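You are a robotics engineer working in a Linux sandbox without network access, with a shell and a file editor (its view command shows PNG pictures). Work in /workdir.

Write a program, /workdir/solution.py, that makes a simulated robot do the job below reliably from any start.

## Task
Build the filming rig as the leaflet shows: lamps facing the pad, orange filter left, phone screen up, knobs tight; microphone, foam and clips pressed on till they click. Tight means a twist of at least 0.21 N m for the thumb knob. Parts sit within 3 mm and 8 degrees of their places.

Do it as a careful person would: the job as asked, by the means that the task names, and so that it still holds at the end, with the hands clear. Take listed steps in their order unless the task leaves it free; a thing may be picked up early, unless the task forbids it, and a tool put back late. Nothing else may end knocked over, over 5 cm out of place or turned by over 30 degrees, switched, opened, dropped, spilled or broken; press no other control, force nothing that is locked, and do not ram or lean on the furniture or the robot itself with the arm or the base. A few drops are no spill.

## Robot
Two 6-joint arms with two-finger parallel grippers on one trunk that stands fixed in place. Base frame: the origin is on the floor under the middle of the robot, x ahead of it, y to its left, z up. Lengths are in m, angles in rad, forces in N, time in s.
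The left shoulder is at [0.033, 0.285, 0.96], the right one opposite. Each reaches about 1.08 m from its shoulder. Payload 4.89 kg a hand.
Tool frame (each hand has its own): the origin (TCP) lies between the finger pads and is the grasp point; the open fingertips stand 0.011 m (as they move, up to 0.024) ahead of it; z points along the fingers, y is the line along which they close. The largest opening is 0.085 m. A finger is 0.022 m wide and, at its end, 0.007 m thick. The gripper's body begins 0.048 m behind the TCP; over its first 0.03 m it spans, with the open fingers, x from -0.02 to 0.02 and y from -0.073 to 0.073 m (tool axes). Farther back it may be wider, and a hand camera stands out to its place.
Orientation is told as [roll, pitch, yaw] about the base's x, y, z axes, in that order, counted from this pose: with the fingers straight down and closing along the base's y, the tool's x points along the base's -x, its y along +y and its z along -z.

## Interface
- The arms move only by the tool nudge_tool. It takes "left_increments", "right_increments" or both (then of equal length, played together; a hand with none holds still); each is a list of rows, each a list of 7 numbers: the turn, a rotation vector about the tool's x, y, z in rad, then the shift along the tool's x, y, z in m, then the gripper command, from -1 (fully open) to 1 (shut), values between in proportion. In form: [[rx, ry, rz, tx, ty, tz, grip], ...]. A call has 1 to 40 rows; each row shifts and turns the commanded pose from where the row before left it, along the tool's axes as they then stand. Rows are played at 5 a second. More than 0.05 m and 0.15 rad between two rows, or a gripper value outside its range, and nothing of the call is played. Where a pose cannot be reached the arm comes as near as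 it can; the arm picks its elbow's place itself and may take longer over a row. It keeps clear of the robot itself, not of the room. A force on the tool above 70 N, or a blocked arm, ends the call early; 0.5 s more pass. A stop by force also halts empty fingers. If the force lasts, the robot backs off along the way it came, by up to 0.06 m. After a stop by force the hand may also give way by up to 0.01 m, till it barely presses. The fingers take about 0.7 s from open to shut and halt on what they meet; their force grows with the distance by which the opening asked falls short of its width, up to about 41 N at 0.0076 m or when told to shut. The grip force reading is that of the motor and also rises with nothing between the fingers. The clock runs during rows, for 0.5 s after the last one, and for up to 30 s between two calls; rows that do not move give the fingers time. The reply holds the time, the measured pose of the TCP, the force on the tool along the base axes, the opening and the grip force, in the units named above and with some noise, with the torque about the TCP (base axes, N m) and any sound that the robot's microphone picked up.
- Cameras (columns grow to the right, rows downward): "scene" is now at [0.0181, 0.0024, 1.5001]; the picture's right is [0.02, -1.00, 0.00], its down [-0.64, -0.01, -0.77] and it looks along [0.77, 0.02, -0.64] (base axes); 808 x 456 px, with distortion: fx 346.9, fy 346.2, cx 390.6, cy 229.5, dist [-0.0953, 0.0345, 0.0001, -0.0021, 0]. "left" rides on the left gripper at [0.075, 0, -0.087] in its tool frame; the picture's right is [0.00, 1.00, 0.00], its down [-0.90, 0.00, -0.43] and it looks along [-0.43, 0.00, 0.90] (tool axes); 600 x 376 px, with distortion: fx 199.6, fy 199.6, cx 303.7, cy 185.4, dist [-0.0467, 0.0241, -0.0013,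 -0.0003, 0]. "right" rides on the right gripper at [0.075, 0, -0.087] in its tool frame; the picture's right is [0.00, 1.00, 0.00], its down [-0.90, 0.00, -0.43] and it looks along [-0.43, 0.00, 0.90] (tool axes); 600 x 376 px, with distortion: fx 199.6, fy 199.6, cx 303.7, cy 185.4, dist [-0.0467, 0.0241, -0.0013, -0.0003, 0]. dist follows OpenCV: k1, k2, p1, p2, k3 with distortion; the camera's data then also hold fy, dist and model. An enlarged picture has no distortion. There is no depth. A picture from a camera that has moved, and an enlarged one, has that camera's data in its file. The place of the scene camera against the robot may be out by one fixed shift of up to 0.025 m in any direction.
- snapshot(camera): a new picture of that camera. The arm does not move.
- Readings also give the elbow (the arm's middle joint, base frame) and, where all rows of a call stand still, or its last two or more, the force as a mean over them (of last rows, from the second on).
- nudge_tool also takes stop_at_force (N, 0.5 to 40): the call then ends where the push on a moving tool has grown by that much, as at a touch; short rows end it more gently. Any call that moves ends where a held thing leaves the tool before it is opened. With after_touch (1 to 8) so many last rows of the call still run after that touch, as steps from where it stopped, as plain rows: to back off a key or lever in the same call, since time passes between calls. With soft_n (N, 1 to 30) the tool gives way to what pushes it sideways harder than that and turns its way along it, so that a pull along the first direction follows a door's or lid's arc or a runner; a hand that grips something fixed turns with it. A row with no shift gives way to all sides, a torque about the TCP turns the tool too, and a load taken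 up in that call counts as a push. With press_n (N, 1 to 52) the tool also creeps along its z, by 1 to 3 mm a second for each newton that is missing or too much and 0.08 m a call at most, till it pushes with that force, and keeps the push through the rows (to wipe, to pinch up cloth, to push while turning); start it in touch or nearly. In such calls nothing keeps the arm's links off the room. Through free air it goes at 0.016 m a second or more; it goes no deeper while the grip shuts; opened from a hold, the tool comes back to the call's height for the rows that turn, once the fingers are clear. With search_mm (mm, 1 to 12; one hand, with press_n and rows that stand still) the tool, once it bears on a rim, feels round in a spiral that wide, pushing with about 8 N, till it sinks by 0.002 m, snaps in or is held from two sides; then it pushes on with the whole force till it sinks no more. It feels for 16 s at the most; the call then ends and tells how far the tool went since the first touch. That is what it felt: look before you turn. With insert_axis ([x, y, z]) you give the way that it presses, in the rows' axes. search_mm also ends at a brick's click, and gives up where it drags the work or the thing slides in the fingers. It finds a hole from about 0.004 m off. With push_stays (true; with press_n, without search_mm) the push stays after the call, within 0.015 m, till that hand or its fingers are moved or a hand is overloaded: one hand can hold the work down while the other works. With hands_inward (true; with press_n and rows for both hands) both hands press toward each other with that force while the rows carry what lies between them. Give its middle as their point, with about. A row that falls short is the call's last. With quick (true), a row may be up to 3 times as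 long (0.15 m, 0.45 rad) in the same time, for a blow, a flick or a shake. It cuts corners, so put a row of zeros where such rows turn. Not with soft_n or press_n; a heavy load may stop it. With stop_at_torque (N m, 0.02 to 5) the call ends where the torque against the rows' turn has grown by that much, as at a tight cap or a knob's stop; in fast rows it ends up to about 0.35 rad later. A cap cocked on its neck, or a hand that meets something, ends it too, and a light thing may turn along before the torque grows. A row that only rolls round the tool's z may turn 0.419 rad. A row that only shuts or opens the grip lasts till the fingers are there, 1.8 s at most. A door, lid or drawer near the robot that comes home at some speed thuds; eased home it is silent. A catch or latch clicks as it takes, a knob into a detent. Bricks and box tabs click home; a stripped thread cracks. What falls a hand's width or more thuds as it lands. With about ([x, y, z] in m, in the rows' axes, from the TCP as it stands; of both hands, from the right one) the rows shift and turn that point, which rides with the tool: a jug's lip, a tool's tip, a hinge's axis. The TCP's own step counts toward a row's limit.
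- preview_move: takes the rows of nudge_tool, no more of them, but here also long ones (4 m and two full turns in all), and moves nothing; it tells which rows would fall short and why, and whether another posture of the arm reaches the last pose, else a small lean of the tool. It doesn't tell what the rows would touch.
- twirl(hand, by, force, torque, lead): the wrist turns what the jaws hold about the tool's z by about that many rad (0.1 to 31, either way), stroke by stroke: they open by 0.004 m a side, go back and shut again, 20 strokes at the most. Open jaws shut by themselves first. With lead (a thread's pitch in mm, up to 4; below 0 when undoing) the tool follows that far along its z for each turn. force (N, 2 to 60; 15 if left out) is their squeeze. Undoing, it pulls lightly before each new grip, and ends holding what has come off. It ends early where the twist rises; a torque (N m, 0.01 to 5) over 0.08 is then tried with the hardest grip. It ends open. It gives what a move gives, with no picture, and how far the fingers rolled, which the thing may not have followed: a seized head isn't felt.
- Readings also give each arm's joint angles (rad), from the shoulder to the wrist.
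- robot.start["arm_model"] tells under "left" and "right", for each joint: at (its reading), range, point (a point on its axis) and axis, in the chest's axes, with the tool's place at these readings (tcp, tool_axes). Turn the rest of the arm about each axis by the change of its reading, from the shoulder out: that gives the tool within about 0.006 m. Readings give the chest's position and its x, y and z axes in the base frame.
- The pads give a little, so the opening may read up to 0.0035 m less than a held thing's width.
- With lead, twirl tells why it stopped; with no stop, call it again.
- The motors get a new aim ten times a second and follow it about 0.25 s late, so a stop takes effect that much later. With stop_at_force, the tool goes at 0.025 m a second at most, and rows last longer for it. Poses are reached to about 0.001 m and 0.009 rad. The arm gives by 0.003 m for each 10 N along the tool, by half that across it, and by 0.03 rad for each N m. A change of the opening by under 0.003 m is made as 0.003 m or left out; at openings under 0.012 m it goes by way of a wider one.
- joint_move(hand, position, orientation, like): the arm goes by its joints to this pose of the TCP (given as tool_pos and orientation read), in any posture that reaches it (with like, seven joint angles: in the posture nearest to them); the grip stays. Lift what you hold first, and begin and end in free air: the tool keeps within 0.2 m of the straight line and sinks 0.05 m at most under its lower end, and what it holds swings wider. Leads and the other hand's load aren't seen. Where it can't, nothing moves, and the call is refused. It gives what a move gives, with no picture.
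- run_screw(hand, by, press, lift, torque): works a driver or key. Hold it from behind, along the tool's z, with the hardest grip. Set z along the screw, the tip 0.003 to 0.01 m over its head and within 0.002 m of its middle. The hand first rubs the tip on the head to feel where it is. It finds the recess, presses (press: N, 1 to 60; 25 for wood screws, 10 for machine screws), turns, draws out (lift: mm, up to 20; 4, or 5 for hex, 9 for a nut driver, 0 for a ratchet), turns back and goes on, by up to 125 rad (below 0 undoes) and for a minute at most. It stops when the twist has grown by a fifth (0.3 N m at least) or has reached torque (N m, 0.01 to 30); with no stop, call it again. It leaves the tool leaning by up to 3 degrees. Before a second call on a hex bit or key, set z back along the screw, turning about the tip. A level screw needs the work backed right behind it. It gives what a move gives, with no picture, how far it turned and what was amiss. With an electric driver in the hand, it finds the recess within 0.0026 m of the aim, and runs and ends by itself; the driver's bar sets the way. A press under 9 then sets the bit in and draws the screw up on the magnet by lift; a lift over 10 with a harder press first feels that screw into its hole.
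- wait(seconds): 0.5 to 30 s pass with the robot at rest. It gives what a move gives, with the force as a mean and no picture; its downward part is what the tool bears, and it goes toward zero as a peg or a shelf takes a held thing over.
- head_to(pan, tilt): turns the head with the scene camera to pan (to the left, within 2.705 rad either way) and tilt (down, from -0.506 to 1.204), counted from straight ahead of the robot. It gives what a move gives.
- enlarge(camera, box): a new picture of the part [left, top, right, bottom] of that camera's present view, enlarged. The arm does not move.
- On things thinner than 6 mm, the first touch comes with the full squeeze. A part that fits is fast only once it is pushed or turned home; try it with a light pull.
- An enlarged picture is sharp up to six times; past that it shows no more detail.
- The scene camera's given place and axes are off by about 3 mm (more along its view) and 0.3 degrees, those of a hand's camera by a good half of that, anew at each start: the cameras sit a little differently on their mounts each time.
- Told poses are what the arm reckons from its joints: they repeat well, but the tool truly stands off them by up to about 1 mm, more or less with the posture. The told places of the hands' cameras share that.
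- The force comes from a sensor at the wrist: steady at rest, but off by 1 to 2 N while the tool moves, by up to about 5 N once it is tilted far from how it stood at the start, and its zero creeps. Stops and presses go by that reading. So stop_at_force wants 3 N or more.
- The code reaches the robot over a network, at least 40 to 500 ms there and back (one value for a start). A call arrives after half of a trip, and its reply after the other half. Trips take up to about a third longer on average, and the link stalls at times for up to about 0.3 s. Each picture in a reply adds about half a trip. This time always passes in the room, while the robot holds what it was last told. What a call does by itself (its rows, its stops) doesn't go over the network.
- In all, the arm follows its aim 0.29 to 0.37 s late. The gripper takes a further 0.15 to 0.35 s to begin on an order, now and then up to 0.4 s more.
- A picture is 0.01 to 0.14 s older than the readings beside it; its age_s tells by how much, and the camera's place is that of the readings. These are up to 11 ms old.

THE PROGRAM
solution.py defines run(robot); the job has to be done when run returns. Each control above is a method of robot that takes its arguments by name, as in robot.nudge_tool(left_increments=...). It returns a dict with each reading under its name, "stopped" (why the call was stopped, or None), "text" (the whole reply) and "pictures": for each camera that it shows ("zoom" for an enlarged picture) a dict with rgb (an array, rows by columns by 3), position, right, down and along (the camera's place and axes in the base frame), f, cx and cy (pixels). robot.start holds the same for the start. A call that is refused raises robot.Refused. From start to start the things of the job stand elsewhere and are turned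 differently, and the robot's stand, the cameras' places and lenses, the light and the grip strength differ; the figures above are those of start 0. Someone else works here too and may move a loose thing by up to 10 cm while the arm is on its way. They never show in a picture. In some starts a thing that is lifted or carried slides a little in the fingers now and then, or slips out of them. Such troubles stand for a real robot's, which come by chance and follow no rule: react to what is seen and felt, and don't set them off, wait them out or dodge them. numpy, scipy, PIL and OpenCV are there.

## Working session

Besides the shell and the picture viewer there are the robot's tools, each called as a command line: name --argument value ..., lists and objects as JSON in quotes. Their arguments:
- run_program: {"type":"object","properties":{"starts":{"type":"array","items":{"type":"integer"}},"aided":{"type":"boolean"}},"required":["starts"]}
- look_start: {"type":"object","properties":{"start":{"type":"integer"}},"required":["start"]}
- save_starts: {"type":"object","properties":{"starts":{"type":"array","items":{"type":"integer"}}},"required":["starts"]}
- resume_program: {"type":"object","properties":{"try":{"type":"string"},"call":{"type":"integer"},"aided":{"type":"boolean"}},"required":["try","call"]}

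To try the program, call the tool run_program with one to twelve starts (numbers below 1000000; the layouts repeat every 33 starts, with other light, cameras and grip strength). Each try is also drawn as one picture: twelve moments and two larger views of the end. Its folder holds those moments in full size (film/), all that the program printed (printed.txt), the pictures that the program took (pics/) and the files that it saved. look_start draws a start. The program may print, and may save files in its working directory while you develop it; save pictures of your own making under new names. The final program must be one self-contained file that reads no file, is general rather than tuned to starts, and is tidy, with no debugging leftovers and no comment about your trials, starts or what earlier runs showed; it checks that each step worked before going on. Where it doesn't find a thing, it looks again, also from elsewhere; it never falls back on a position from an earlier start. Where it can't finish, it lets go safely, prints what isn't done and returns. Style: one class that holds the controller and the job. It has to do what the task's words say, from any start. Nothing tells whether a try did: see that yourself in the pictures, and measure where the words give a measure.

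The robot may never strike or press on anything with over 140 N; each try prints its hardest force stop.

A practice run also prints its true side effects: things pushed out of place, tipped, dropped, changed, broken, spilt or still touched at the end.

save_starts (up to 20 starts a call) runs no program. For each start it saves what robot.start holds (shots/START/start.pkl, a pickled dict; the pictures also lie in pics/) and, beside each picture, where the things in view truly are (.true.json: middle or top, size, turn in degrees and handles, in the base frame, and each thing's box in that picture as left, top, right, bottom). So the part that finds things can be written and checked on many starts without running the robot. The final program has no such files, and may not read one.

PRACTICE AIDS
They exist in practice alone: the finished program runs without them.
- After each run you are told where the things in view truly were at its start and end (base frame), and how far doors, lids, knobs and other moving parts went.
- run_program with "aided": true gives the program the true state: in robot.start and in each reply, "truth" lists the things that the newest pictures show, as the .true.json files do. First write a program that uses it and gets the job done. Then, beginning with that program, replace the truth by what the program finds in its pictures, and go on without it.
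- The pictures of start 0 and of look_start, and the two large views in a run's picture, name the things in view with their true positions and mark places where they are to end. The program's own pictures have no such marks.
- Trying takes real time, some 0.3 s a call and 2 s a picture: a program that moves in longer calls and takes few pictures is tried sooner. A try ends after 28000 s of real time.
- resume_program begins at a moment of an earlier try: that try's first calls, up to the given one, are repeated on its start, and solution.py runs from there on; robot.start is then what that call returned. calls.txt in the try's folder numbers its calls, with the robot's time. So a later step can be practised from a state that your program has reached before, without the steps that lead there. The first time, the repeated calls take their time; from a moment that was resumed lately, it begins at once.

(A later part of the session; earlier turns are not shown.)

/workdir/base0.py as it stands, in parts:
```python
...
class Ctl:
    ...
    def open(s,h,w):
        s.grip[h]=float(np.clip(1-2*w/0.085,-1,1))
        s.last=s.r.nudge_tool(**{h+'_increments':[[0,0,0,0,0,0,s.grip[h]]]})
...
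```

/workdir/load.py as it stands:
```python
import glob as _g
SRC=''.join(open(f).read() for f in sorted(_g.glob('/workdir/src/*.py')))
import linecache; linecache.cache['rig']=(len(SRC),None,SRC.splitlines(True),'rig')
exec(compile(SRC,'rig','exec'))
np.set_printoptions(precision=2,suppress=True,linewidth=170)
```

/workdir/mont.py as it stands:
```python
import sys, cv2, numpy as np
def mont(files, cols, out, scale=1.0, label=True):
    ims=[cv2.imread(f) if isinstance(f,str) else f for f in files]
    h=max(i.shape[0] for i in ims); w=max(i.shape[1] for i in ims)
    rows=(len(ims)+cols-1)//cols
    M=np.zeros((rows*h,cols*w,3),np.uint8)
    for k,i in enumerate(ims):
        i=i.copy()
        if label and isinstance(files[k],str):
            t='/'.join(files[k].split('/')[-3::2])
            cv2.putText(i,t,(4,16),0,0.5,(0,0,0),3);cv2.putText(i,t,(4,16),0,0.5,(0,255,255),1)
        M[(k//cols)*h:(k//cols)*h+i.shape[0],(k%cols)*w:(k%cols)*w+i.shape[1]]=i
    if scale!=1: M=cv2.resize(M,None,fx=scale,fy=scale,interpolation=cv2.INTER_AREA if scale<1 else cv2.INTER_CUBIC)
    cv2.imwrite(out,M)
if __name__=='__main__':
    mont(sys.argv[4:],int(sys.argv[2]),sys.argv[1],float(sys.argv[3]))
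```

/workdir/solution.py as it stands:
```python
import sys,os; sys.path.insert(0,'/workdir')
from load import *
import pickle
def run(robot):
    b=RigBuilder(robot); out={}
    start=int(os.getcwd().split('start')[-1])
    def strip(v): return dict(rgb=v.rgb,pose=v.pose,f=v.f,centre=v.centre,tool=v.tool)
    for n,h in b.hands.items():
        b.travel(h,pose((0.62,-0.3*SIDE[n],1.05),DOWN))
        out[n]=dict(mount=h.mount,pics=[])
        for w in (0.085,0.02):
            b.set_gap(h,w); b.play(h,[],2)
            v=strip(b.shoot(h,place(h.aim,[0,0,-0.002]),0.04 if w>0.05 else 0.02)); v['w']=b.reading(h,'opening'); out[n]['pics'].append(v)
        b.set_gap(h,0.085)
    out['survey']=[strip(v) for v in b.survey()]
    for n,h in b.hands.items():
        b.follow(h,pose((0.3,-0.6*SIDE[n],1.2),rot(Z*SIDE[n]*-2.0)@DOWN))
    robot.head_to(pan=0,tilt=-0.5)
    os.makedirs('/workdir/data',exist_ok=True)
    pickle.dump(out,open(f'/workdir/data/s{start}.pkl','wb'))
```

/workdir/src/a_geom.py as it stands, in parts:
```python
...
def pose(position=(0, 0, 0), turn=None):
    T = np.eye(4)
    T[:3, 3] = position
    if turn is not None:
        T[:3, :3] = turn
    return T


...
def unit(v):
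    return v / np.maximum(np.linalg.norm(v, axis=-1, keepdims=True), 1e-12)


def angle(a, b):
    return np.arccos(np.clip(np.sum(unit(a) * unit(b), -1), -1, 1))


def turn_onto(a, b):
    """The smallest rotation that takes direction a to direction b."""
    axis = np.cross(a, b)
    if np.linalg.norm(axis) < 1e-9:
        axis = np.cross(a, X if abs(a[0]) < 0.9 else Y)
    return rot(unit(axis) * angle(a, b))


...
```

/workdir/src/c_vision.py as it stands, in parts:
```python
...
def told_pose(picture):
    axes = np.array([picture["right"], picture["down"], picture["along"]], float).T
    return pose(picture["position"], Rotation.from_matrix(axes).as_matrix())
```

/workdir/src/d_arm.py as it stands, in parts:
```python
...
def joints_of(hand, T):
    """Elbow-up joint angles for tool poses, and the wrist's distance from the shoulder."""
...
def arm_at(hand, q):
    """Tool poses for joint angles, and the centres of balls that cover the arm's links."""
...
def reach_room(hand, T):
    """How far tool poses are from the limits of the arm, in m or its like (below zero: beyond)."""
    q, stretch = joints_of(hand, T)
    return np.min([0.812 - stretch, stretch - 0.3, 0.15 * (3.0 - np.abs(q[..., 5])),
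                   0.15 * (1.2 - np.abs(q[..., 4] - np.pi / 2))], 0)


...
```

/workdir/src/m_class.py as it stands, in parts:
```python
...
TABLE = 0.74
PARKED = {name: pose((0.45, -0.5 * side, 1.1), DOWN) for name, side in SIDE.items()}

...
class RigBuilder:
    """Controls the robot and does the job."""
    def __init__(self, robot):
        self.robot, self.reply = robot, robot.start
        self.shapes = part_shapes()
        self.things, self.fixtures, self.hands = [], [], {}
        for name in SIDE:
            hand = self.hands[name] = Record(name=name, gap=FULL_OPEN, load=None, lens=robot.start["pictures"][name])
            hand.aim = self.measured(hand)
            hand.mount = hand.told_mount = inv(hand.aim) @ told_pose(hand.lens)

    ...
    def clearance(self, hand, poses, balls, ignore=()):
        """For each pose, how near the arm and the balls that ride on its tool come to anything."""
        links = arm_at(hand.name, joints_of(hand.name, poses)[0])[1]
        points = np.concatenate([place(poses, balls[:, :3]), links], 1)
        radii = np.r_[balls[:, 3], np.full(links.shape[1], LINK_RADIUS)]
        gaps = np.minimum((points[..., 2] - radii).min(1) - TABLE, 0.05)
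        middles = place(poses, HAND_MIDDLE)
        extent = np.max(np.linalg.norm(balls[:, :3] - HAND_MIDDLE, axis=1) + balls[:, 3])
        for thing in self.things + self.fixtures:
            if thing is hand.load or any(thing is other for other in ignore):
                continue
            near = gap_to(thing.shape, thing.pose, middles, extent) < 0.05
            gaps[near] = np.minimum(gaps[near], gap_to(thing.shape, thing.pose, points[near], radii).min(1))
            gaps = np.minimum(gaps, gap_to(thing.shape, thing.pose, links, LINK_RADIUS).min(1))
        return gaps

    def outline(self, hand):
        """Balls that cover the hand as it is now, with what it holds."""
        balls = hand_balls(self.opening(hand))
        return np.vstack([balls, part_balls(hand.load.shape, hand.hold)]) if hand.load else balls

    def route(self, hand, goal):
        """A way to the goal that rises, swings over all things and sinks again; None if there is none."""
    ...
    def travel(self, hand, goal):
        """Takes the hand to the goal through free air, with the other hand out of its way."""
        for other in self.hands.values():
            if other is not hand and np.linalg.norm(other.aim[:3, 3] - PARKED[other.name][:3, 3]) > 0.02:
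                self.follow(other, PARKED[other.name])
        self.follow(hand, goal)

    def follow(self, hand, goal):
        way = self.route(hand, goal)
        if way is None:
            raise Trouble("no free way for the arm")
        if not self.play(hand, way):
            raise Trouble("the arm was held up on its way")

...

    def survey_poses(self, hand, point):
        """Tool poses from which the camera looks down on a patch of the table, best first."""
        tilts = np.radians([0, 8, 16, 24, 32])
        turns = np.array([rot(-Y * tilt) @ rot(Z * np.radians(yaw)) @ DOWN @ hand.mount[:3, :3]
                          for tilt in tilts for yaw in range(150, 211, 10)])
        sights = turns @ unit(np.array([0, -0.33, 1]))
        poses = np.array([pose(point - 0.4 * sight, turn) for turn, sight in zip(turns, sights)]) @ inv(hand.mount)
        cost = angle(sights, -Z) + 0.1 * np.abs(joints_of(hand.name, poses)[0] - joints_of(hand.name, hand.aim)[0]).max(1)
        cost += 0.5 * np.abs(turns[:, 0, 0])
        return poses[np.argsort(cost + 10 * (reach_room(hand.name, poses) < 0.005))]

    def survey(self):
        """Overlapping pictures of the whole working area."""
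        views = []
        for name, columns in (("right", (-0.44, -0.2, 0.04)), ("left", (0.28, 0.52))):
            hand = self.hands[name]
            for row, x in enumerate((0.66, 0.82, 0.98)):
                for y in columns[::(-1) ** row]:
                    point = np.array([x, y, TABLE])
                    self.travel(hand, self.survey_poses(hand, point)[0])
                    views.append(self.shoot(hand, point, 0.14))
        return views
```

run_program --starts '[0,7,10,26]'

```text
start 0: the program ran to its end; ended at 114 s after 54 calls; force stops 0; side effects: none; picture: runs/010_start0/film.png
truly, at the start (base frame, m): rig base middle [0.824, 0.054, 0.76], turned -90.0 degrees; linen stage pad middle [0.934, 0.349, 0.754], turned -3.0 degrees; shoe lamp middle [0.675, 0.228, 0.772], turned 144.0 degrees; lamp battery middle [0.69, 0.316, 0.767], turned 59.0 degrees; orange lamp filter middle [0.795, 0.348, 0.774], turned -91.0 degrees; rig upright middle [0.949, 0.261, 0.834], turned -91.0 degrees; shoe lamp middle [0.722, -0.174, 0.772], turned 73.0 degrees; lamp battery middle [0.844, -0.424, 0.745], turned 82.0 degrees; blue lamp filter middle [0.795, -0.23, 0.774], turned -90.0 degrees; rig upright middle [0.95, -0.145, 0.834], turned -90.0 degrees; phone bridge middle [0.831, 0.462, 0.764], turned -1.0 degrees; phone middle [0.78, -0.335, 0.76], turned 0.0 degrees; microphone middle [0.94, -0.335, 0.792], turned -90.0 degrees; foam windshield middle [0.94, -0.245, 0.765], turned -90.0 degrees; thumb knob middle [0.748, 0.266, 0.757], turned -173.0 degrees; phone clip middle [0.811, 0.206, 0.752], turned 79.0 degrees
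truly, at the end (base frame, m): rig base middle [0.824, 0.054, 0.76], turned -90.0 degrees; linen stage pad middle [0.934, 0.349, 0.754], turned -3.0 degrees; shoe lamp middle [0.675, 0.228, 0.772], turned 144.0 degrees; lamp battery middle [0.69, 0.316, 0.767], turned 59.0 degrees; rig upright middle [0.949, 0.261, 0.834], turned -91.0 degrees; shoe lamp middle [0.722, -0.174, 0.772], turned 73.0 degrees; lamp battery middle [0.844, -0.424, 0.745], turned 82.0 degrees; blue lamp filter middle [0.795, -0.23, 0.774], turned -90.0 degrees; phone bridge middle [0.831, 0.462, 0.764], turned -1.0 degrees; phone middle [0.78, -0.335, 0.76], turned 0.0 degrees; microphone middle [0.94, -0.335, 0.792], turned -90.0 degrees; thumb knob middle [0.748, 0.266, 0.757], turned -173.0 degrees; phone clip middle [0.811, 0.206, 0.752], turned 79.0 degrees; thumb knob middle [0.817, -0.126, 0.757], turned -73.0 degrees; phone clip middle [0.885, -0.201, 0.757], turned -154.0 degrees

start 7: the program crashed; ended at 105 s after 52 calls; force stops 0; side effects: window handle2 is still touched; picture: runs/010_start7/film.png
truly, at the start (base frame, m): rig base middle [0.781, -0.012, 0.76], turned -169.0 degrees; linen stage pad middle [0.869, 0.326, 0.754], turned -91.0 degrees; shoe lamp middle [0.61, 0.166, 0.76], turned 128.0 degrees; lamp battery middle [0.729, 0.147, 0.753], turned -176.0 degrees; orange lamp filter middle [0.756, 0.314, 0.774], turned -87.0 degrees; rig upright middle [0.915, 0.236, 0.834], turned -87.0 degrees; shoe lamp middle [0.587, -0.224, 0.756], turned 18.0 degrees; lamp battery middle [0.851, -0.459, 0.745], turned 95.0 degrees; blue lamp filter middle [0.745, -0.28, 0.774], turned -90.0 degrees; rig upright middle [0.9, -0.195, 0.834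], turned -90.0 degrees; phone bridge middle [0.864, 0.425, 0.754], turned -4.0 degrees; phone middle [0.73, -0.385, 0.76], turned 0.0 degrees; microphone middle [0.89, -0.385, 0.792], turned -90.0 degrees; foam windshield middle [0.881, -0.335, 0.765], turned -29.0 degrees; thumb knob middle [0.665, 0.262, 0.757], turned 150.0 degrees; phone clip middle [0.788, 0.224, 0.757], turned -133.0 degrees
truly, at the end (base frame, m): rig base middle [0.781, -0.012, 0.76], turned -169.0 degrees; linen stage pad middle [0.869, 0.326, 0.754], turned -91.0 degrees; shoe lamp middle [0.61, 0.166, 0.76], turned 128.0 degrees; lamp battery middle [0.729, 0.147, 0.753], turned -176.0 degrees; orange lamp filter middle [0.756, 0.314, 0.774], turned -87.0 degrees; rig upright middle [0.915, 0.236, 0.834], turned -87.0 degrees; shoe lamp middle [0.587, -0.224, 0.756], turned 18.0 degrees; lamp battery middle [0.851, -0.459, 0.745], turned 95.0 degrees; blue lamp filter middle [0.745, -0.28, 0.774], turned -90.0 degrees; rig upright middle [0.9, -0.195, 0.834], turned -90.0 degrees; phone bridge middle [0.864, 0.425, 0.754], turned -4.0 degrees; phone middle [0.73, -0.385, 0.76], turned 0.0 degrees; microphone middle [0.89, -0.385, 0.792], turned -90.0 degrees; foam windshield middle [0.881, -0.335, 0.765], turned -29.0 degrees; thumb knob middle [0.665, 0.262, 0.757], turned 150.0 degrees; phone clip middle [0.788, 0.224, 0.757], turned -133.0 degrees
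Traceback (most recent call last):
  File "solution.py", line 17, in run
    b.follow(h,pose((0.3,-0.6*SIDE[n],1.2),rot(Z*SIDE[n]*-2.0)@DOWN))
    ~~~~~~~~^^^^^^^^^^^^^^^^^^^^^^^^^^^^^^^^^^^^^^^^^^^^^^^^^^^^^^^^^
  File "rig", line 607, in follow
    raise Trouble("the arm was held up on its way")
load.Trouble: the arm was held up on its way

start 10: the program crashed; ended at 113 s after 52 calls; force stops 0; side effects: none; picture: runs/010_start10/film.png
truly, at the start (base frame, m): rig base middle [0.758, 0.077, 0.76], turned 24.0 degrees; linen stage pad middle [0.868, 0.367, 0.754], turned -88.0 degrees; shoe lamp middle [0.702, 0.285, 0.772], turned -117.0 degrees; lamp battery middle [0.667, 0.37, 0.767], turned 33.0 degrees; orange lamp filter middle [0.745, 0.35, 0.774], turned -90.0 degrees; rig upright middle [0.9, 0.265, 0.834], turned -90.0 degrees; shoe lamp middle [0.595, -0.066, 0.76], turned -142.0 degrees; lamp battery middle [0.681, -0.189, 0.767], turned -69.0 degrees; blue lamp filter middle [0.745, -0.23, 0.774], turned -90.0 degrees; rig upright middle [0.9, -0.145, 0.834], turned -90.0 degrees; phone bridge middle [0.78, 0.464, 0.764], turned 0.0 degrees; phone middle [0.73, -0.335, 0.76], turned 0.0 degrees; microphone middle [0.89, -0.335, 0.792], turned -90.0 degrees; foam windshield middle [0.942, -0.102, 0.761], turned -102.0 degrees; thumb knob middle [0.765, 0.263, 0.757], turned -57.0 degrees; phone clip middle [0.836, 0.268, 0.757], turned 38.0 degrees
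truly, at the end (base frame, m): rig base middle [0.758, 0.077, 0.76], turned 24.0 degrees; linen stage pad middle [0.868, 0.367, 0.754], turned -88.0 degrees; shoe lamp middle [0.702, 0.285, 0.772], turned -117.0 degrees; lamp battery middle [0.667, 0.37, 0.767], turned 33.0 degrees; orange lamp filter middle [0.745, 0.35, 0.774], turned -90.0 degrees; rig upright middle [0.9, 0.265, 0.834], turned -90.0 degrees; shoe lamp middle [0.595, -0.066, 0.76], turned -142.0 degrees; lamp battery middle [0.681, -0.189, 0.767], turned -69.0 degrees; blue lamp filter middle [0.745, -0.23, 0.774], turned -90.0 degrees; rig upright middle [0.9, -0.145, 0.834], turned -90.0 degrees; phone bridge middle [0.78, 0.464, 0.764], turned 0.0 degrees; phone middle [0.73, -0.335, 0.76], turned 0.0 degrees; microphone middle [0.89, -0.335, 0.792], turned -90.0 degrees; foam windshield middle [0.942, -0.102, 0.761], turned -102.0 degrees; thumb knob middle [0.765, 0.263, 0.757], turned -57.0 degrees; phone clip middle [0.836, 0.268, 0.757], turned 38.0 degrees
Traceback (most recent call last):
  File "solution.py", line 17, in run
    b.follow(h,pose((0.3,-0.6*SIDE[n],1.2),rot(Z*SIDE[n]*-2.0)@DOWN))
    ~~~~~~~~^^^^^^^^^^^^^^^^^^^^^^^^^^^^^^^^^^^^^^^^^^^^^^^^^^^^^^^^^
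  File "rig", line 607, in follow
    raise Trouble("the arm was held up on its way")
load.Trouble: the arm was held up on its way

start 26: the program ran to its end; ended at 134 s after 54 calls; force stops 0; side effects: none; picture: runs/010_start26/film.png
truly, at the start (base frame, m): rig base middle [0.911, 0.163, 0.76], turned -86.0 degrees; linen stage pad middle [0.968, 0.467, 0.754], turned -88.0 degrees; shoe lamp middle [0.753, 0.417, 0.772], turned 49.0 degrees; lamp battery middle [0.787, 0.29, 0.745], turned 5.0 degrees; orange lamp filter middle [0.845, 0.45, 0.774], turned -90.0 degrees; rig upright middle [1.0, 0.365, 0.834], turned -90.0 degrees; shoe lamp middle [0.782, -0.08, 0.772], turned -141.0 degrees; lamp battery middle [0.693, -0.173, 0.745], turned -5.0 degrees; blue lamp filter middle [0.845, -0.13, 0.774], turned -90.0 degrees; rig upright middle [1.0, -0.045, 0.834], turned -90.0 degrees; phone bridge middle [0.948, 0.578, 0.754], turned -34.0 degrees; phone middle [0.83, -0.235, 0.76], turned 0.0 degrees; microphone middle [0.99, -0.235, 0.792], turned -90.0 degrees; foam windshield middle [0.952, -0.324, 0.755], turned -11.0 degrees; thumb knob middle [0.865, 0.396, 0.757], turned 111.0 degrees; phone clip middle [0.951, 0.399, 0.757], turned -91.0 degrees
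truly, at the end (base frame, m): rig base middle [0.911, 0.163, 0.76], turned -86.0 degrees; linen stage pad middle [0.968, 0.467, 0.754], turned -88.0 degrees; shoe lamp middle [0.753, 0.417, 0.772], turned 49.0 degrees; lamp battery middle [0.787, 0.29, 0.745], turned 5.0 degrees; orange lamp filter middle [0.845, 0.45, 0.774], turned -90.0 degrees; rig upright middle [1.0, 0.365, 0.834], turned -90.0 degrees; shoe lamp middle [0.782, -0.08, 0.772], turned -141.0 degrees; lamp battery middle [0.693, -0.173, 0.745], turned -5.0 degrees; blue lamp filter middle [0.845, -0.13, 0.774], turned -90.0 degrees; rig upright middle [1.0, -0.045, 0.834], turned -90.0 degrees; phone bridge middle [0.948, 0.578, 0.754], turned -34.0 degrees; phone middle [0.83, -0.235, 0.76], turned 0.0 degrees; microphone middle [0.99, -0.235, 0.792], turned -90.0 degrees; foam windshield middle [0.952, -0.324, 0.755], turned -11.0 degrees; thumb knob middle [0.865, 0.396, 0.757], turned 111.0 degrees; phone clip middle [0.951, 0.399, 0.757], turned -91.0 degrees
```

View /workdir/runs/010_start7/film.png

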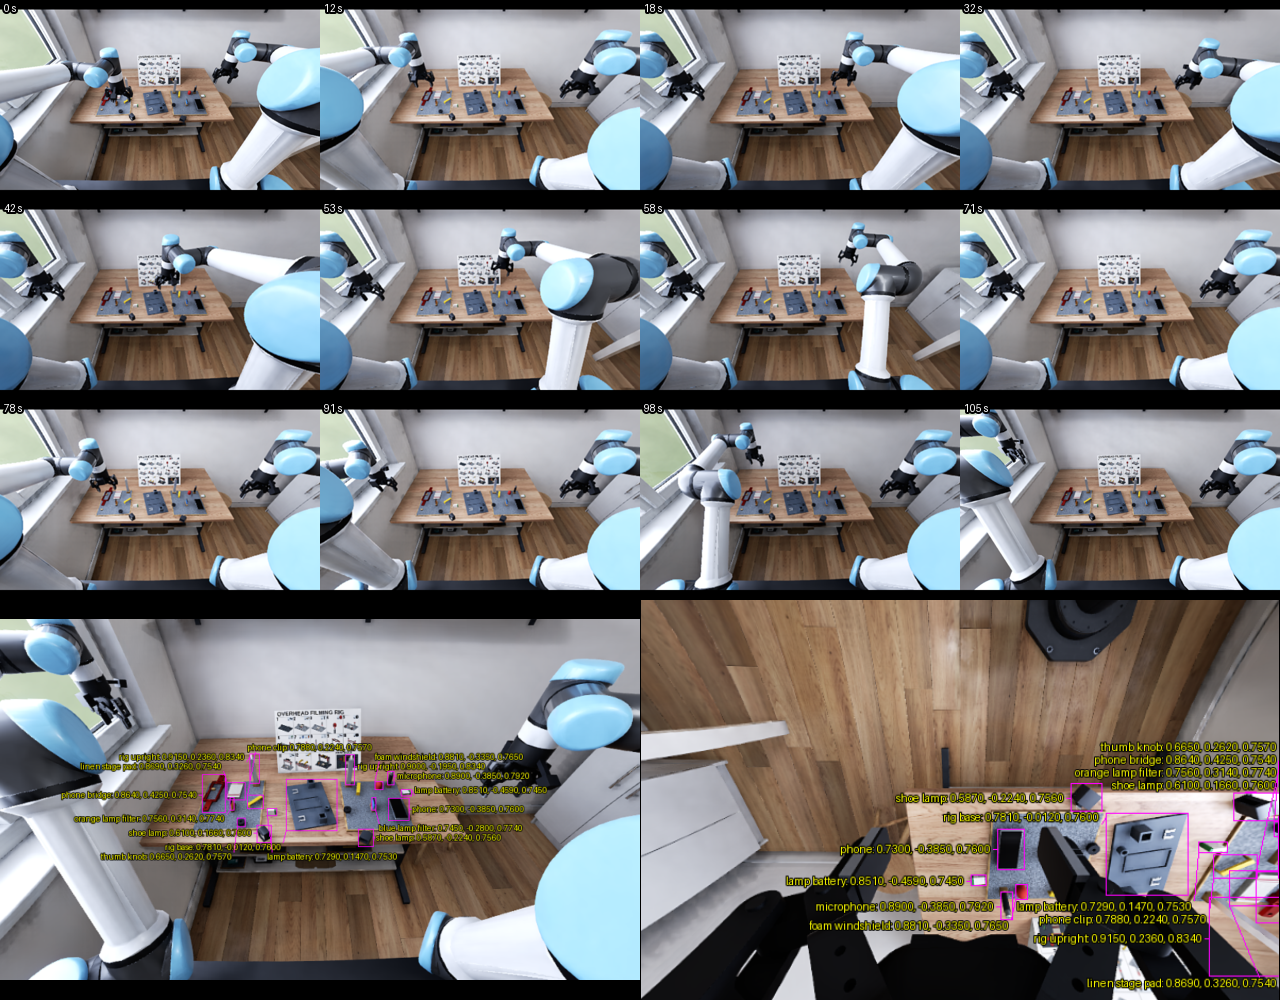

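```bash
cd /workdir && tail -n 4 runs/010_start7/calls.txt | cut -c1-300; tail -n 3 runs/010_start10/calls.txt | cut -c1-300; ls runs/010_start7 runs/010_start7/film
```

```text
49 98.3 s enlarge
50 100.9 s nudge_tool
51 101.0 s enlarge
52 104.6 s nudge_tool
50 108.6 s nudge_tool
51 108.7 s enlarge
52 112.9 s nudge_tool
runs/010_start7:
calls.txt
film
film.png
pics
printed.txt
solution.py

runs/010_start7/film:
00_0s.png
01_12s.png
02_18s.png
03_32s.png
04_42s.png
05_53s.png
06_58s.png
07_71s.png
08_78s.png
09_91s.png
10_98s.png
11_105s.png
```

```bash
cd /workdir && python - <<'E'
import sys; sys.path.insert(0,'/workdir')
from load import *
import pickle,json
from mont import mont
for s in range(33):
    t=json.load(open(f'shots/{s}/pics/000_scene.true.json'))['things']
    c=[x['centre'] for x in t if x['name']=='blue lamp filter']
    st=pickle.load(open(f'shots/{s}/start.pkl','rb'))
    print(s,c[0][:2] if c else None,st['left_tool_pos'],st['right_tool_pos'],st['head pan, tilt'],end=' | ' if s%2==0 else '\n')
ims=[]
for s in (7,26):
    st=pickle.load(open(f'shots/{s}/start.pkl','rb'))
    ims.append(st['pictures']['scene']['rgb'][:,:500,::-1].copy())
mont(ims,2,'tmp/a.png',2)
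E
```

```text
0 [0.795, -0.23] [0.5943, 0.177, 0.9866] [0.5807, -0.2798, 1.0843] [0.023, 0.698] | 1 [0.796, -0.271] [0.5209, 0.2073, 1.0653] [0.5001, -0.2528, 1.0636] [-0.005, 0.724]
2 [0.745, -0.23] [0.6137, 0.2384, 1.0778] [0.5803, -0.2303, 1.0294] [0.009, 0.745] | 3 [0.745, -0.28] [0.6152, 0.1845, 1.0162] [0.5996, -0.3075, 1.0663] [-0.038, 0.738]
4 [0.745, -0.18] [0.5711, 0.2003, 1.019] [0.5445, -0.2618, 1.0295] [0.089, 0.756] | 5 [0.795, -0.18] [0.5958, 0.2523, 1.0326] [0.599, -0.3121, 1.0053] [0.333, 0.552]
6 [0.745, -0.23] [0.5149, 0.2206, 1.0782] [0.6708, -0.2625, 0.9865] [0.028, 0.747] | 7 [0.745, -0.28] [0.5278, 0.186, 1.0083] [0.64, -0.441, 1.0562] [-0.017, 0.757]
8 [0.745, -0.18] [0.6329, 0.2959, 1.0573] [0.6786, -0.3414, 0.995] [0.162, 0.74] | 9 [0.745, -0.23] [0.5773, 0.2407, 1.0777] [0.6005, -0.288, 1.0563] [0.101, 0.744]
10 [0.745, -0.23] [0.5848, 0.2573, 0.9935] [0.5948, -0.2303, 1.0415] [0.056, 0.763] | 11 [0.745, -0.23] [0.5403, 0.1508, 1.0871] [0.5669, -0.2925, 1.0008] [-0.016, 0.749]
12 [0.79, -0.279] [0.6402, 0.159, 1.0016] [0.5255, -0.3168, 1.0579] [0.037, 0.721] | 13 [0.747, -0.315] [0.5439, 0.1341, 1.0802] [0.4873, -0.3572, 1.0065] [-0.024, 0.75]
14 [0.795, -0.23] [0.6005, 0.2298, 0.991] [0.5598, -0.3346, 1.0431] [0.127, 0.763] | 15 [0.76, -0.141] [0.6725, 0.2878, 1.0554] [0.5864, -0.1995, 1.0375] [0.201, 0.726]
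16 [0.745, -0.28] [0.6475, 0.1826, 1.0402] [0.5568, -0.3821, 0.9939] [-0.031, 0.74] | 17 [0.745, -0.23] [0.5419, 0.1421, 1.0543] [0.5763, -0.2811, 1.0046] [0.106, 0.731]
18 [0.801, -0.142] [0.6027, 0.2735, 1.0792] [0.6199, -0.2435, 1.0257] [0.091, 0.709] | 19 [0.745, -0.13] [0.6344, 0.3412, 1.0251] [0.6019, -0.1957, 1.0099] [0.148, 0.738]
20 [0.745, -0.23] [0.5975, 0.2669, 1.002] [0.7075, -0.3325, 0.9848] [0.08, 0.717] | 21 [0.745, -0.33] [0.6185, 0.1899, 1.0016] [0.5031, -0.3262, 1.0236] [-0.045, 0.744]
22 [0.745, -0.33] [0.6116, 0.1441, 1.0717] [0.5448, -0.4012, 1.0167] [-0.084, 0.763] | 23 [0.745, -0.23] [0.5444, 0.2482, 1.0011] [0.6644, -0.3139, 1.08] [0.04, 0.717]
24 [0.745, -0.182] [0.718, 0.3483, 1.0104] [0.5346, -0.1679, 1.0062] [0.082, 0.724] | 25 [0.752, -0.223] [0.5118, 0.2283, 1.0336] [0.6093, -0.3637, 1.0284] [0.042, 0.73]
26 [0.845, -0.13] [0.6964, 0.3132, 1.027] [0.6069, -0.17, 1.0751] [0.136, 0.752] | 27 [0.745, -0.23] [0.5357, 0.1652, 1.084] [0.5817, -0.3002, 0.9924] [0.091, 0.733]
28 [0.755, -0.245] [0.6372, 0.2339, 0.9841] [0.6196, -0.37, 1.0207] [0.094, 0.724] | 29 [0.751, -0.242] [0.5946, 0.2162, 0.9887] [0.6043, -0.2364, 1.0019] [0.049, 0.738]
30 [0.76, -0.294] [0.6241, 0.2371, 1.0264] [0.6753, -0.3958, 1.0216] [0.0, 0.735] | 31 [0.795, -0.13] [0.6681, 0.2742, 1.0098] [0.6065, -0.1656, 1.0361] [0.164, 0.716]
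32 [0.806, -0.295] [0.5392, 0.1561, 1.0462] [0.5965, -0.2716, 1.0057] [0.072, 0.737] | 
```

View /workdir/tmp/a.png

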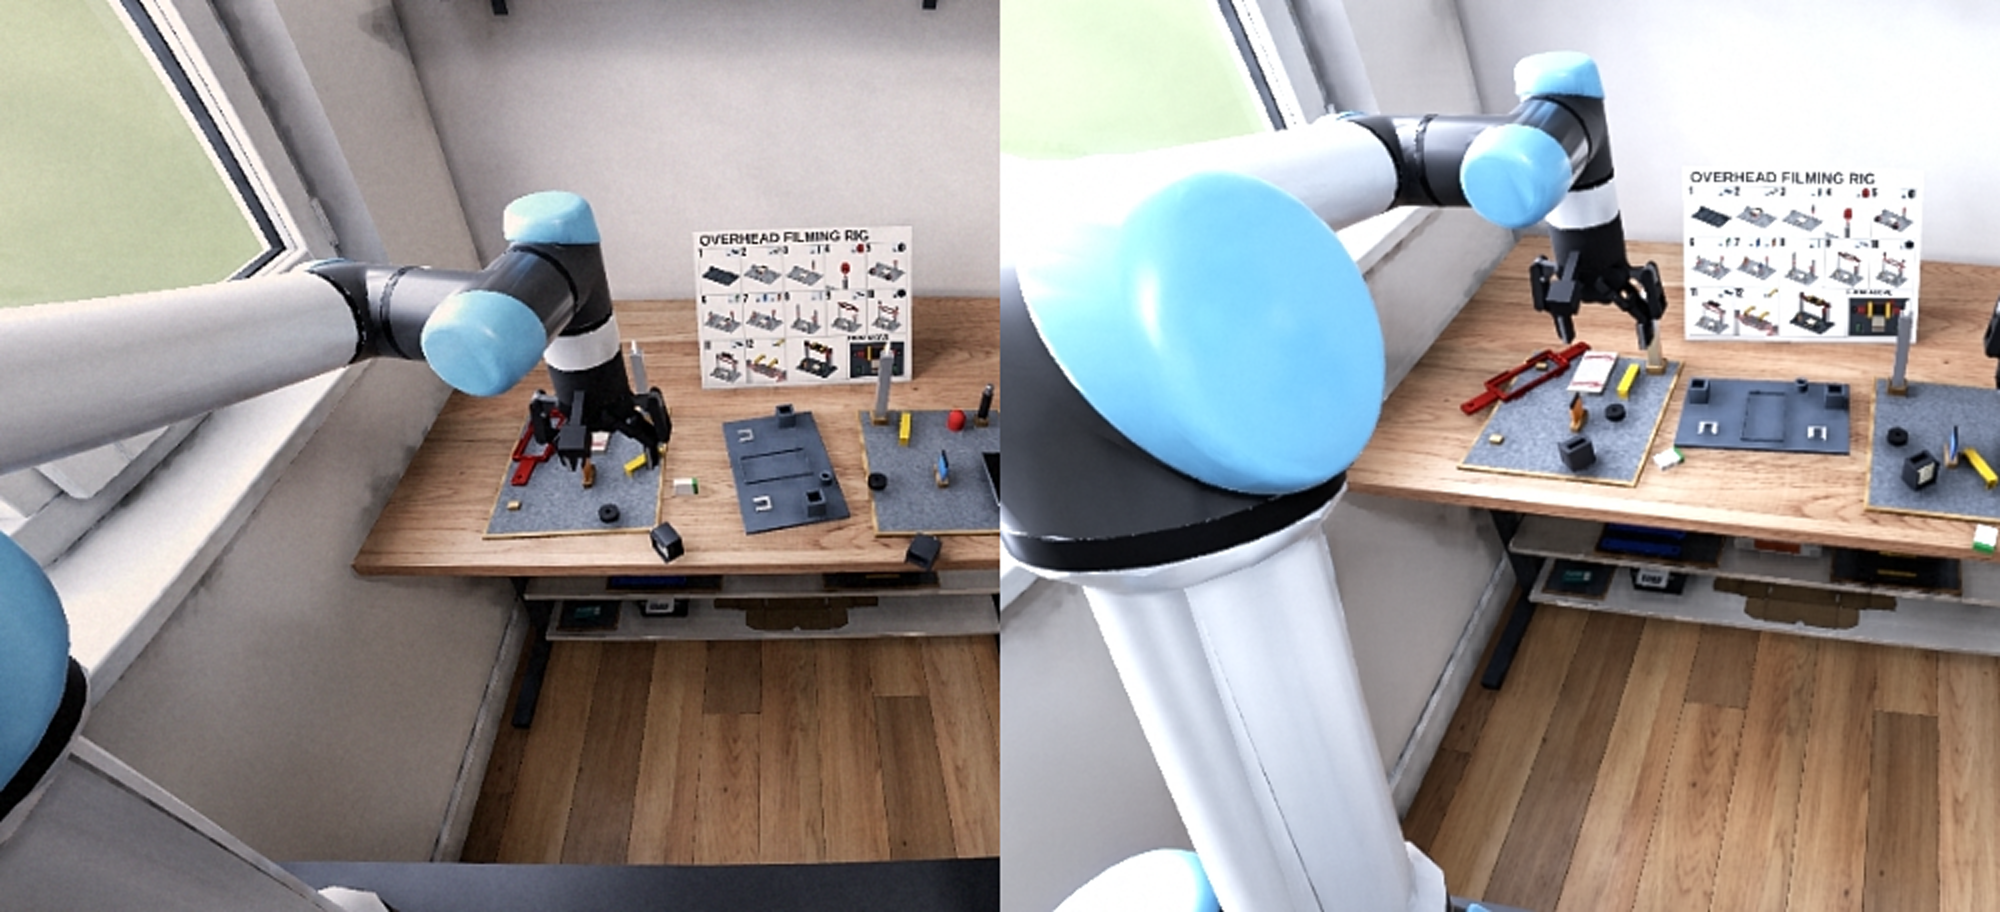

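```bash
cd /workdir && python - <<'E'
import sys; sys.path.insert(0,'/workdir')
from load import *
import pickle,json
def ray(p,u,v):
    K=np.array([[p['f'],0,p['cx']],[0,p['fy'],p['cy']],[0,0,1]]); x=cv2.undistortPoints(np.array([[[u,v]]],float),K,np.array(p['dist']))[0,0]
    T=told_pose(p); return T[:3,3],T[:3,:3]@np.r_[x,1]
def hit(p,u,v,k,c):
    o,d=ray(p,u,v); return (o+d*(c-o[k])/d[k]).round(3).tolist()
p=pickle.load(open('shots/7/start.pkl','rb'))['pictures']['scene']; q=pickle.load(open('shots/26/start.pkl','rb'))['pictures']['scene']
print('table corner',hit(p,177,284,2,.74),hit(p,222,200,2,.74),'floor',hit(p,228,428,2,0),hit(p,260,310,2,0))
print('leaflet',hit(p,351,194,2,.74),hit(p,456,190,2,.74),hit(q,342,169,2,.74),hit(q,459,171,2,.74))
def tri(a,b):
    o1,d1=ray(p,*a);o2,d2=ray(q,*b);o2=o2-[.1,.15,0]
    t=np.linalg.lstsq(np.c_[d1,-d2],o2-o1,rcond=None)[0]; return (o1+t[0]*d1).round(3).tolist(),(o2+t[1]*d2).round(3).tolist()
print('leaf top',tri((347,116),(341.5,84)),tri((457,112.5),(465,88.5)))
print('window corner',tri((143,125),(146,66)))
for T in [pose((0.3,0.6,1.2),rot(Z*2.0)@DOWN),PARKED['left'],pose((.59,.52,1.04),DOWN)]:
    print(arm_at('left',joints_of('left',T)[0])[1][[0,3,4,8]].tolist())
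E
```

```text
table corner [0.582, 0.636, 0.74] [0.995, 0.649, 0.74] floor [0.374, 0.683, 0.0] [0.96, 0.7, 0.0]
leaflet [1.02, 0.137, 0.74] [1.04, -0.285, 0.74] [1.115, 0.345, 0.74] [1.162, -0.085, 0.74]
leaf top ([0.744, 0.089, 1.181], [0.739, 0.092, 1.17]) ([0.877, -0.206, 1.133], [0.873, -0.204, 1.123])
window corner ([0.529, 0.422, 1.267], [0.537, 0.415, 1.272])
[[0.13540738172176203, 0.5705845277393984, 1.4420000000000002], [0.0512452466991031, 0.40251722362997727, 1.3864471754289749], [0.1175243096976212, 0.5795397348826973, 1.4420000000000002], [0.3000000000000001, 0.6, 1.4620000000000002]]
[[0.29498126519538304, 0.5626513516181083, 1.3419999999999999], [0.1278301809711323, 0.461178035993582, 1.3554045238193193], [0.2846025448476882, 0.5797476133131206, 1.3419999999999999], [0.45, 0.5, 1.3619999999999999]]
[[0.44264103001787214, 0.599002113679359, 1.282], [0.2710714271385868, 0.5187406697952939, 1.3323782889099003], [0.43416636224732613, 0.6171178528632528, 1.282], [0.59, 0.52, 1.302]]
```

```bash
cd /workdir && python - <<'E'
s=open('src/m_class.py').read()
a=s.index("    def survey_poses"); b=s.index("    def survey(self)")
s=s[:a]+'''    def vantages(self, hand, point, distance, sight, upright=0.0):
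        """Tool poses from which the camera sees the point along about that sight, best first.

        With upright the picture's long side is kept across the table.
        """
        leans = [rot(np.radians(lean) * rot(Z * np.radians(way)) @ X)
                 for lean in (0, 10, 20, 30, 40, 50) for way in (range(0, 360, 30) if lean else [0])]
        ray = hand.mount[:3, :3] @ unit(np.array([0, -0.33, 1]))
        spins = rot(np.radians(np.arange(0, 360, 20))[:, None] * Z) @ DOWN @ turn_onto(ray, Z)
        poses = np.tile(np.eye(4), (len(leans) * len(spins), 1, 1))
        poses[:, :3, :3] = (np.array(leans)[:, None] @ spins).reshape(-1, 3, 3)
        sights = poses[:, :3, :3] @ ray
        poses[:, :3, 3] = point - distance * sights - poses[:, :3, :3] @ hand.mount[:3, 3]
        journey = np.abs(joints_of(hand.name, poses)[0] - joints_of(hand.name, hand.aim)[0]).max(1)
        cost = angle(sights, sight) + 0.1 * journey + upright * np.abs(poses[:, 0, 1])
        order = np.argsort(cost)
        poses = poses[order[reach_room(hand.name, poses[order]) > 0.005]]
        for batch in np.array_split(poses, len(poses) // 40 + 1):
            yield from batch[self.clearance(hand, batch, self.outline(hand)) > 0.02]

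'''+s[b:]
s=s.replace("self.survey_poses(hand, point)[0]","next(self.vantages(hand, point, 0.4, -Z, 0.7))").replace('("left", (0.28, 0.52))','("left", (0.27, 0.5))')
s=s.replace("pose((0.45, -0.5 * side, 1.1), DOWN)","pose((0.42, -0.42 * side, 1.1), DOWN)")
s=s.replace('''        gaps = np.minimum((points[..., 2] - radii).min(1) - TABLE, 0.05)
''','''        gaps = np.minimum((np.minimum(points[..., 2] - TABLE, self.wall - points[..., 1]) - radii).min(1), 0.05)
''').replace('''        self.things, self.fixtures, self.hands = [], [], {}
''','''        self.things, self.fixtures, self.hands = [], [], {}
        self.wall = 0.65
''').replace("""            if other is not hand and np.linalg.norm""","""            if other is not hand and np.linalg.norm""")
open('src/m_class.py','w').write(s)
s=open('solution.py').read()
s=s.replace("""    for n,h in b.hands.items():
        b.follow(h,pose((0.3,-0.6*SIDE[n],1.2),rot(Z*SIDE[n]*-2.0)@DOWN))
    robot.head_to(pan=0,tilt=-0.5)
""","")
open('solution.py','w').write(s)
import sys; sys.path.insert(0,'/workdir')
from load import *
import pickle
class Fake: pass
r=Fake(); r.start=pickle.load(open('shots/0/start.pkl','rb'))
b=RigBuilder(r)
for name, columns in (("right", (-0.44, -0.2, 0.04)), ("left", (0.27, 0.5))):
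    h=b.hands[name]
    for i,x in enumerate((.66,.82,.98)):
        for y in columns[::(-1)**i]:
            T=next(b.vantages(h,np.array([x,y,.74]),0.4,-Z,0.7)); w=b.route(h,T); h.aim=T
            print(name,x,y,T[:3,3],(T@h.mount)[:3,3],joints_of(name,T)[0],'%.3f'%reach_room(name,T),len(w) if w is not None else None)
    print(len(b.route(h,PARKED[name])))
from mont import mont
d=pickle.load(open('data/s26.pkl','rb'))
mont([v['rgb'][...,::-1].copy() for v in d['survey']+d['left']['pics'][:1]],4,'tmp/a.png',0.85)
E
```

```text
right 0.66 -0.44 [ 0.72 -0.44  1.04] [ 0.66 -0.44  1.14] [-0.22  0.47  1.21  1.56  1.54 -0.22] 0.139 7
right 0.66 -0.2 [ 0.72 -0.2   1.04] [ 0.66 -0.2   1.14] [0.12 0.56 1.07 1.51 1.59 0.12] 0.109 8
right 0.66 0.04 [0.72 0.04 1.04] [0.66 0.04 1.14] [0.42 0.92 0.45 1.26 1.62 0.42] 0.016 8
right 0.82 0.04 [0.76 0.04 1.04] [0.82 0.04 1.14] [ 0.44  0.81  0.71  1.63  1.52 -2.7 ] 0.044 30
right 0.82 -0.2 [ 0.78 -0.15  1.04] [ 0.85 -0.14  1.13] [ 0.23  0.69  0.89  1.58  1.42 -2.92] 0.012 6
right 0.82 -0.44 [ 0.79 -0.37  1.04] [ 0.85 -0.38  1.13] [-0.05  0.55  1.14  1.73  1.38 -2.86] 0.021 7
right 0.98 -0.44 [ 0.92 -0.42  1.04] [ 0.98 -0.44  1.14] [-0.15  0.9   0.55  1.57  1.55 -2.94] 0.009 5
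right 0.98 -0.2 [ 0.89 -0.15  1.03] [ 0.95 -0.14  1.13] [ 0.21  0.91  0.59  1.68  1.38 -2.96] 0.006 8
right 0.98 0.04 [0.87 0.01 1.03] [0.92 0.01 1.13] [ 0.35  0.99  0.47  1.76  1.56 -2.79] 0.018 5
30
left 0.66 0.27 [0.72 0.27 1.04] [0.66 0.27 1.14] [0.02 0.51 1.15 1.53 1.57 0.02] 0.125 6
left 0.66 0.5 [0.72 0.45 1.04] [0.66 0.43 1.13] [-0.17  0.47  1.23  1.61  1.38 -0.15] 0.146 6
left 0.82 0.5 [0.86 0.45 1.05] [0.79 0.44 1.13] [-0.16  0.8   0.7   1.48  1.42 -0.15] 0.044 5
left 0.82 0.27 [0.83 0.27 1.05] [0.75 0.27 1.13] [0.02 0.69 0.89 1.62 1.57 0.02] 0.074 6
left 0.98 0.27 [0.94 0.27 1.05] [0.84 0.27 1.12] [0.02 0.92 0.54 1.68 1.57 0.02] 0.025 4
left 0.98 0.5 [0.95 0.45 1.05] [0.86 0.43 1.12] [-0.14  0.98  0.43  1.61  1.42 -0.14] 0.014 6
19
```

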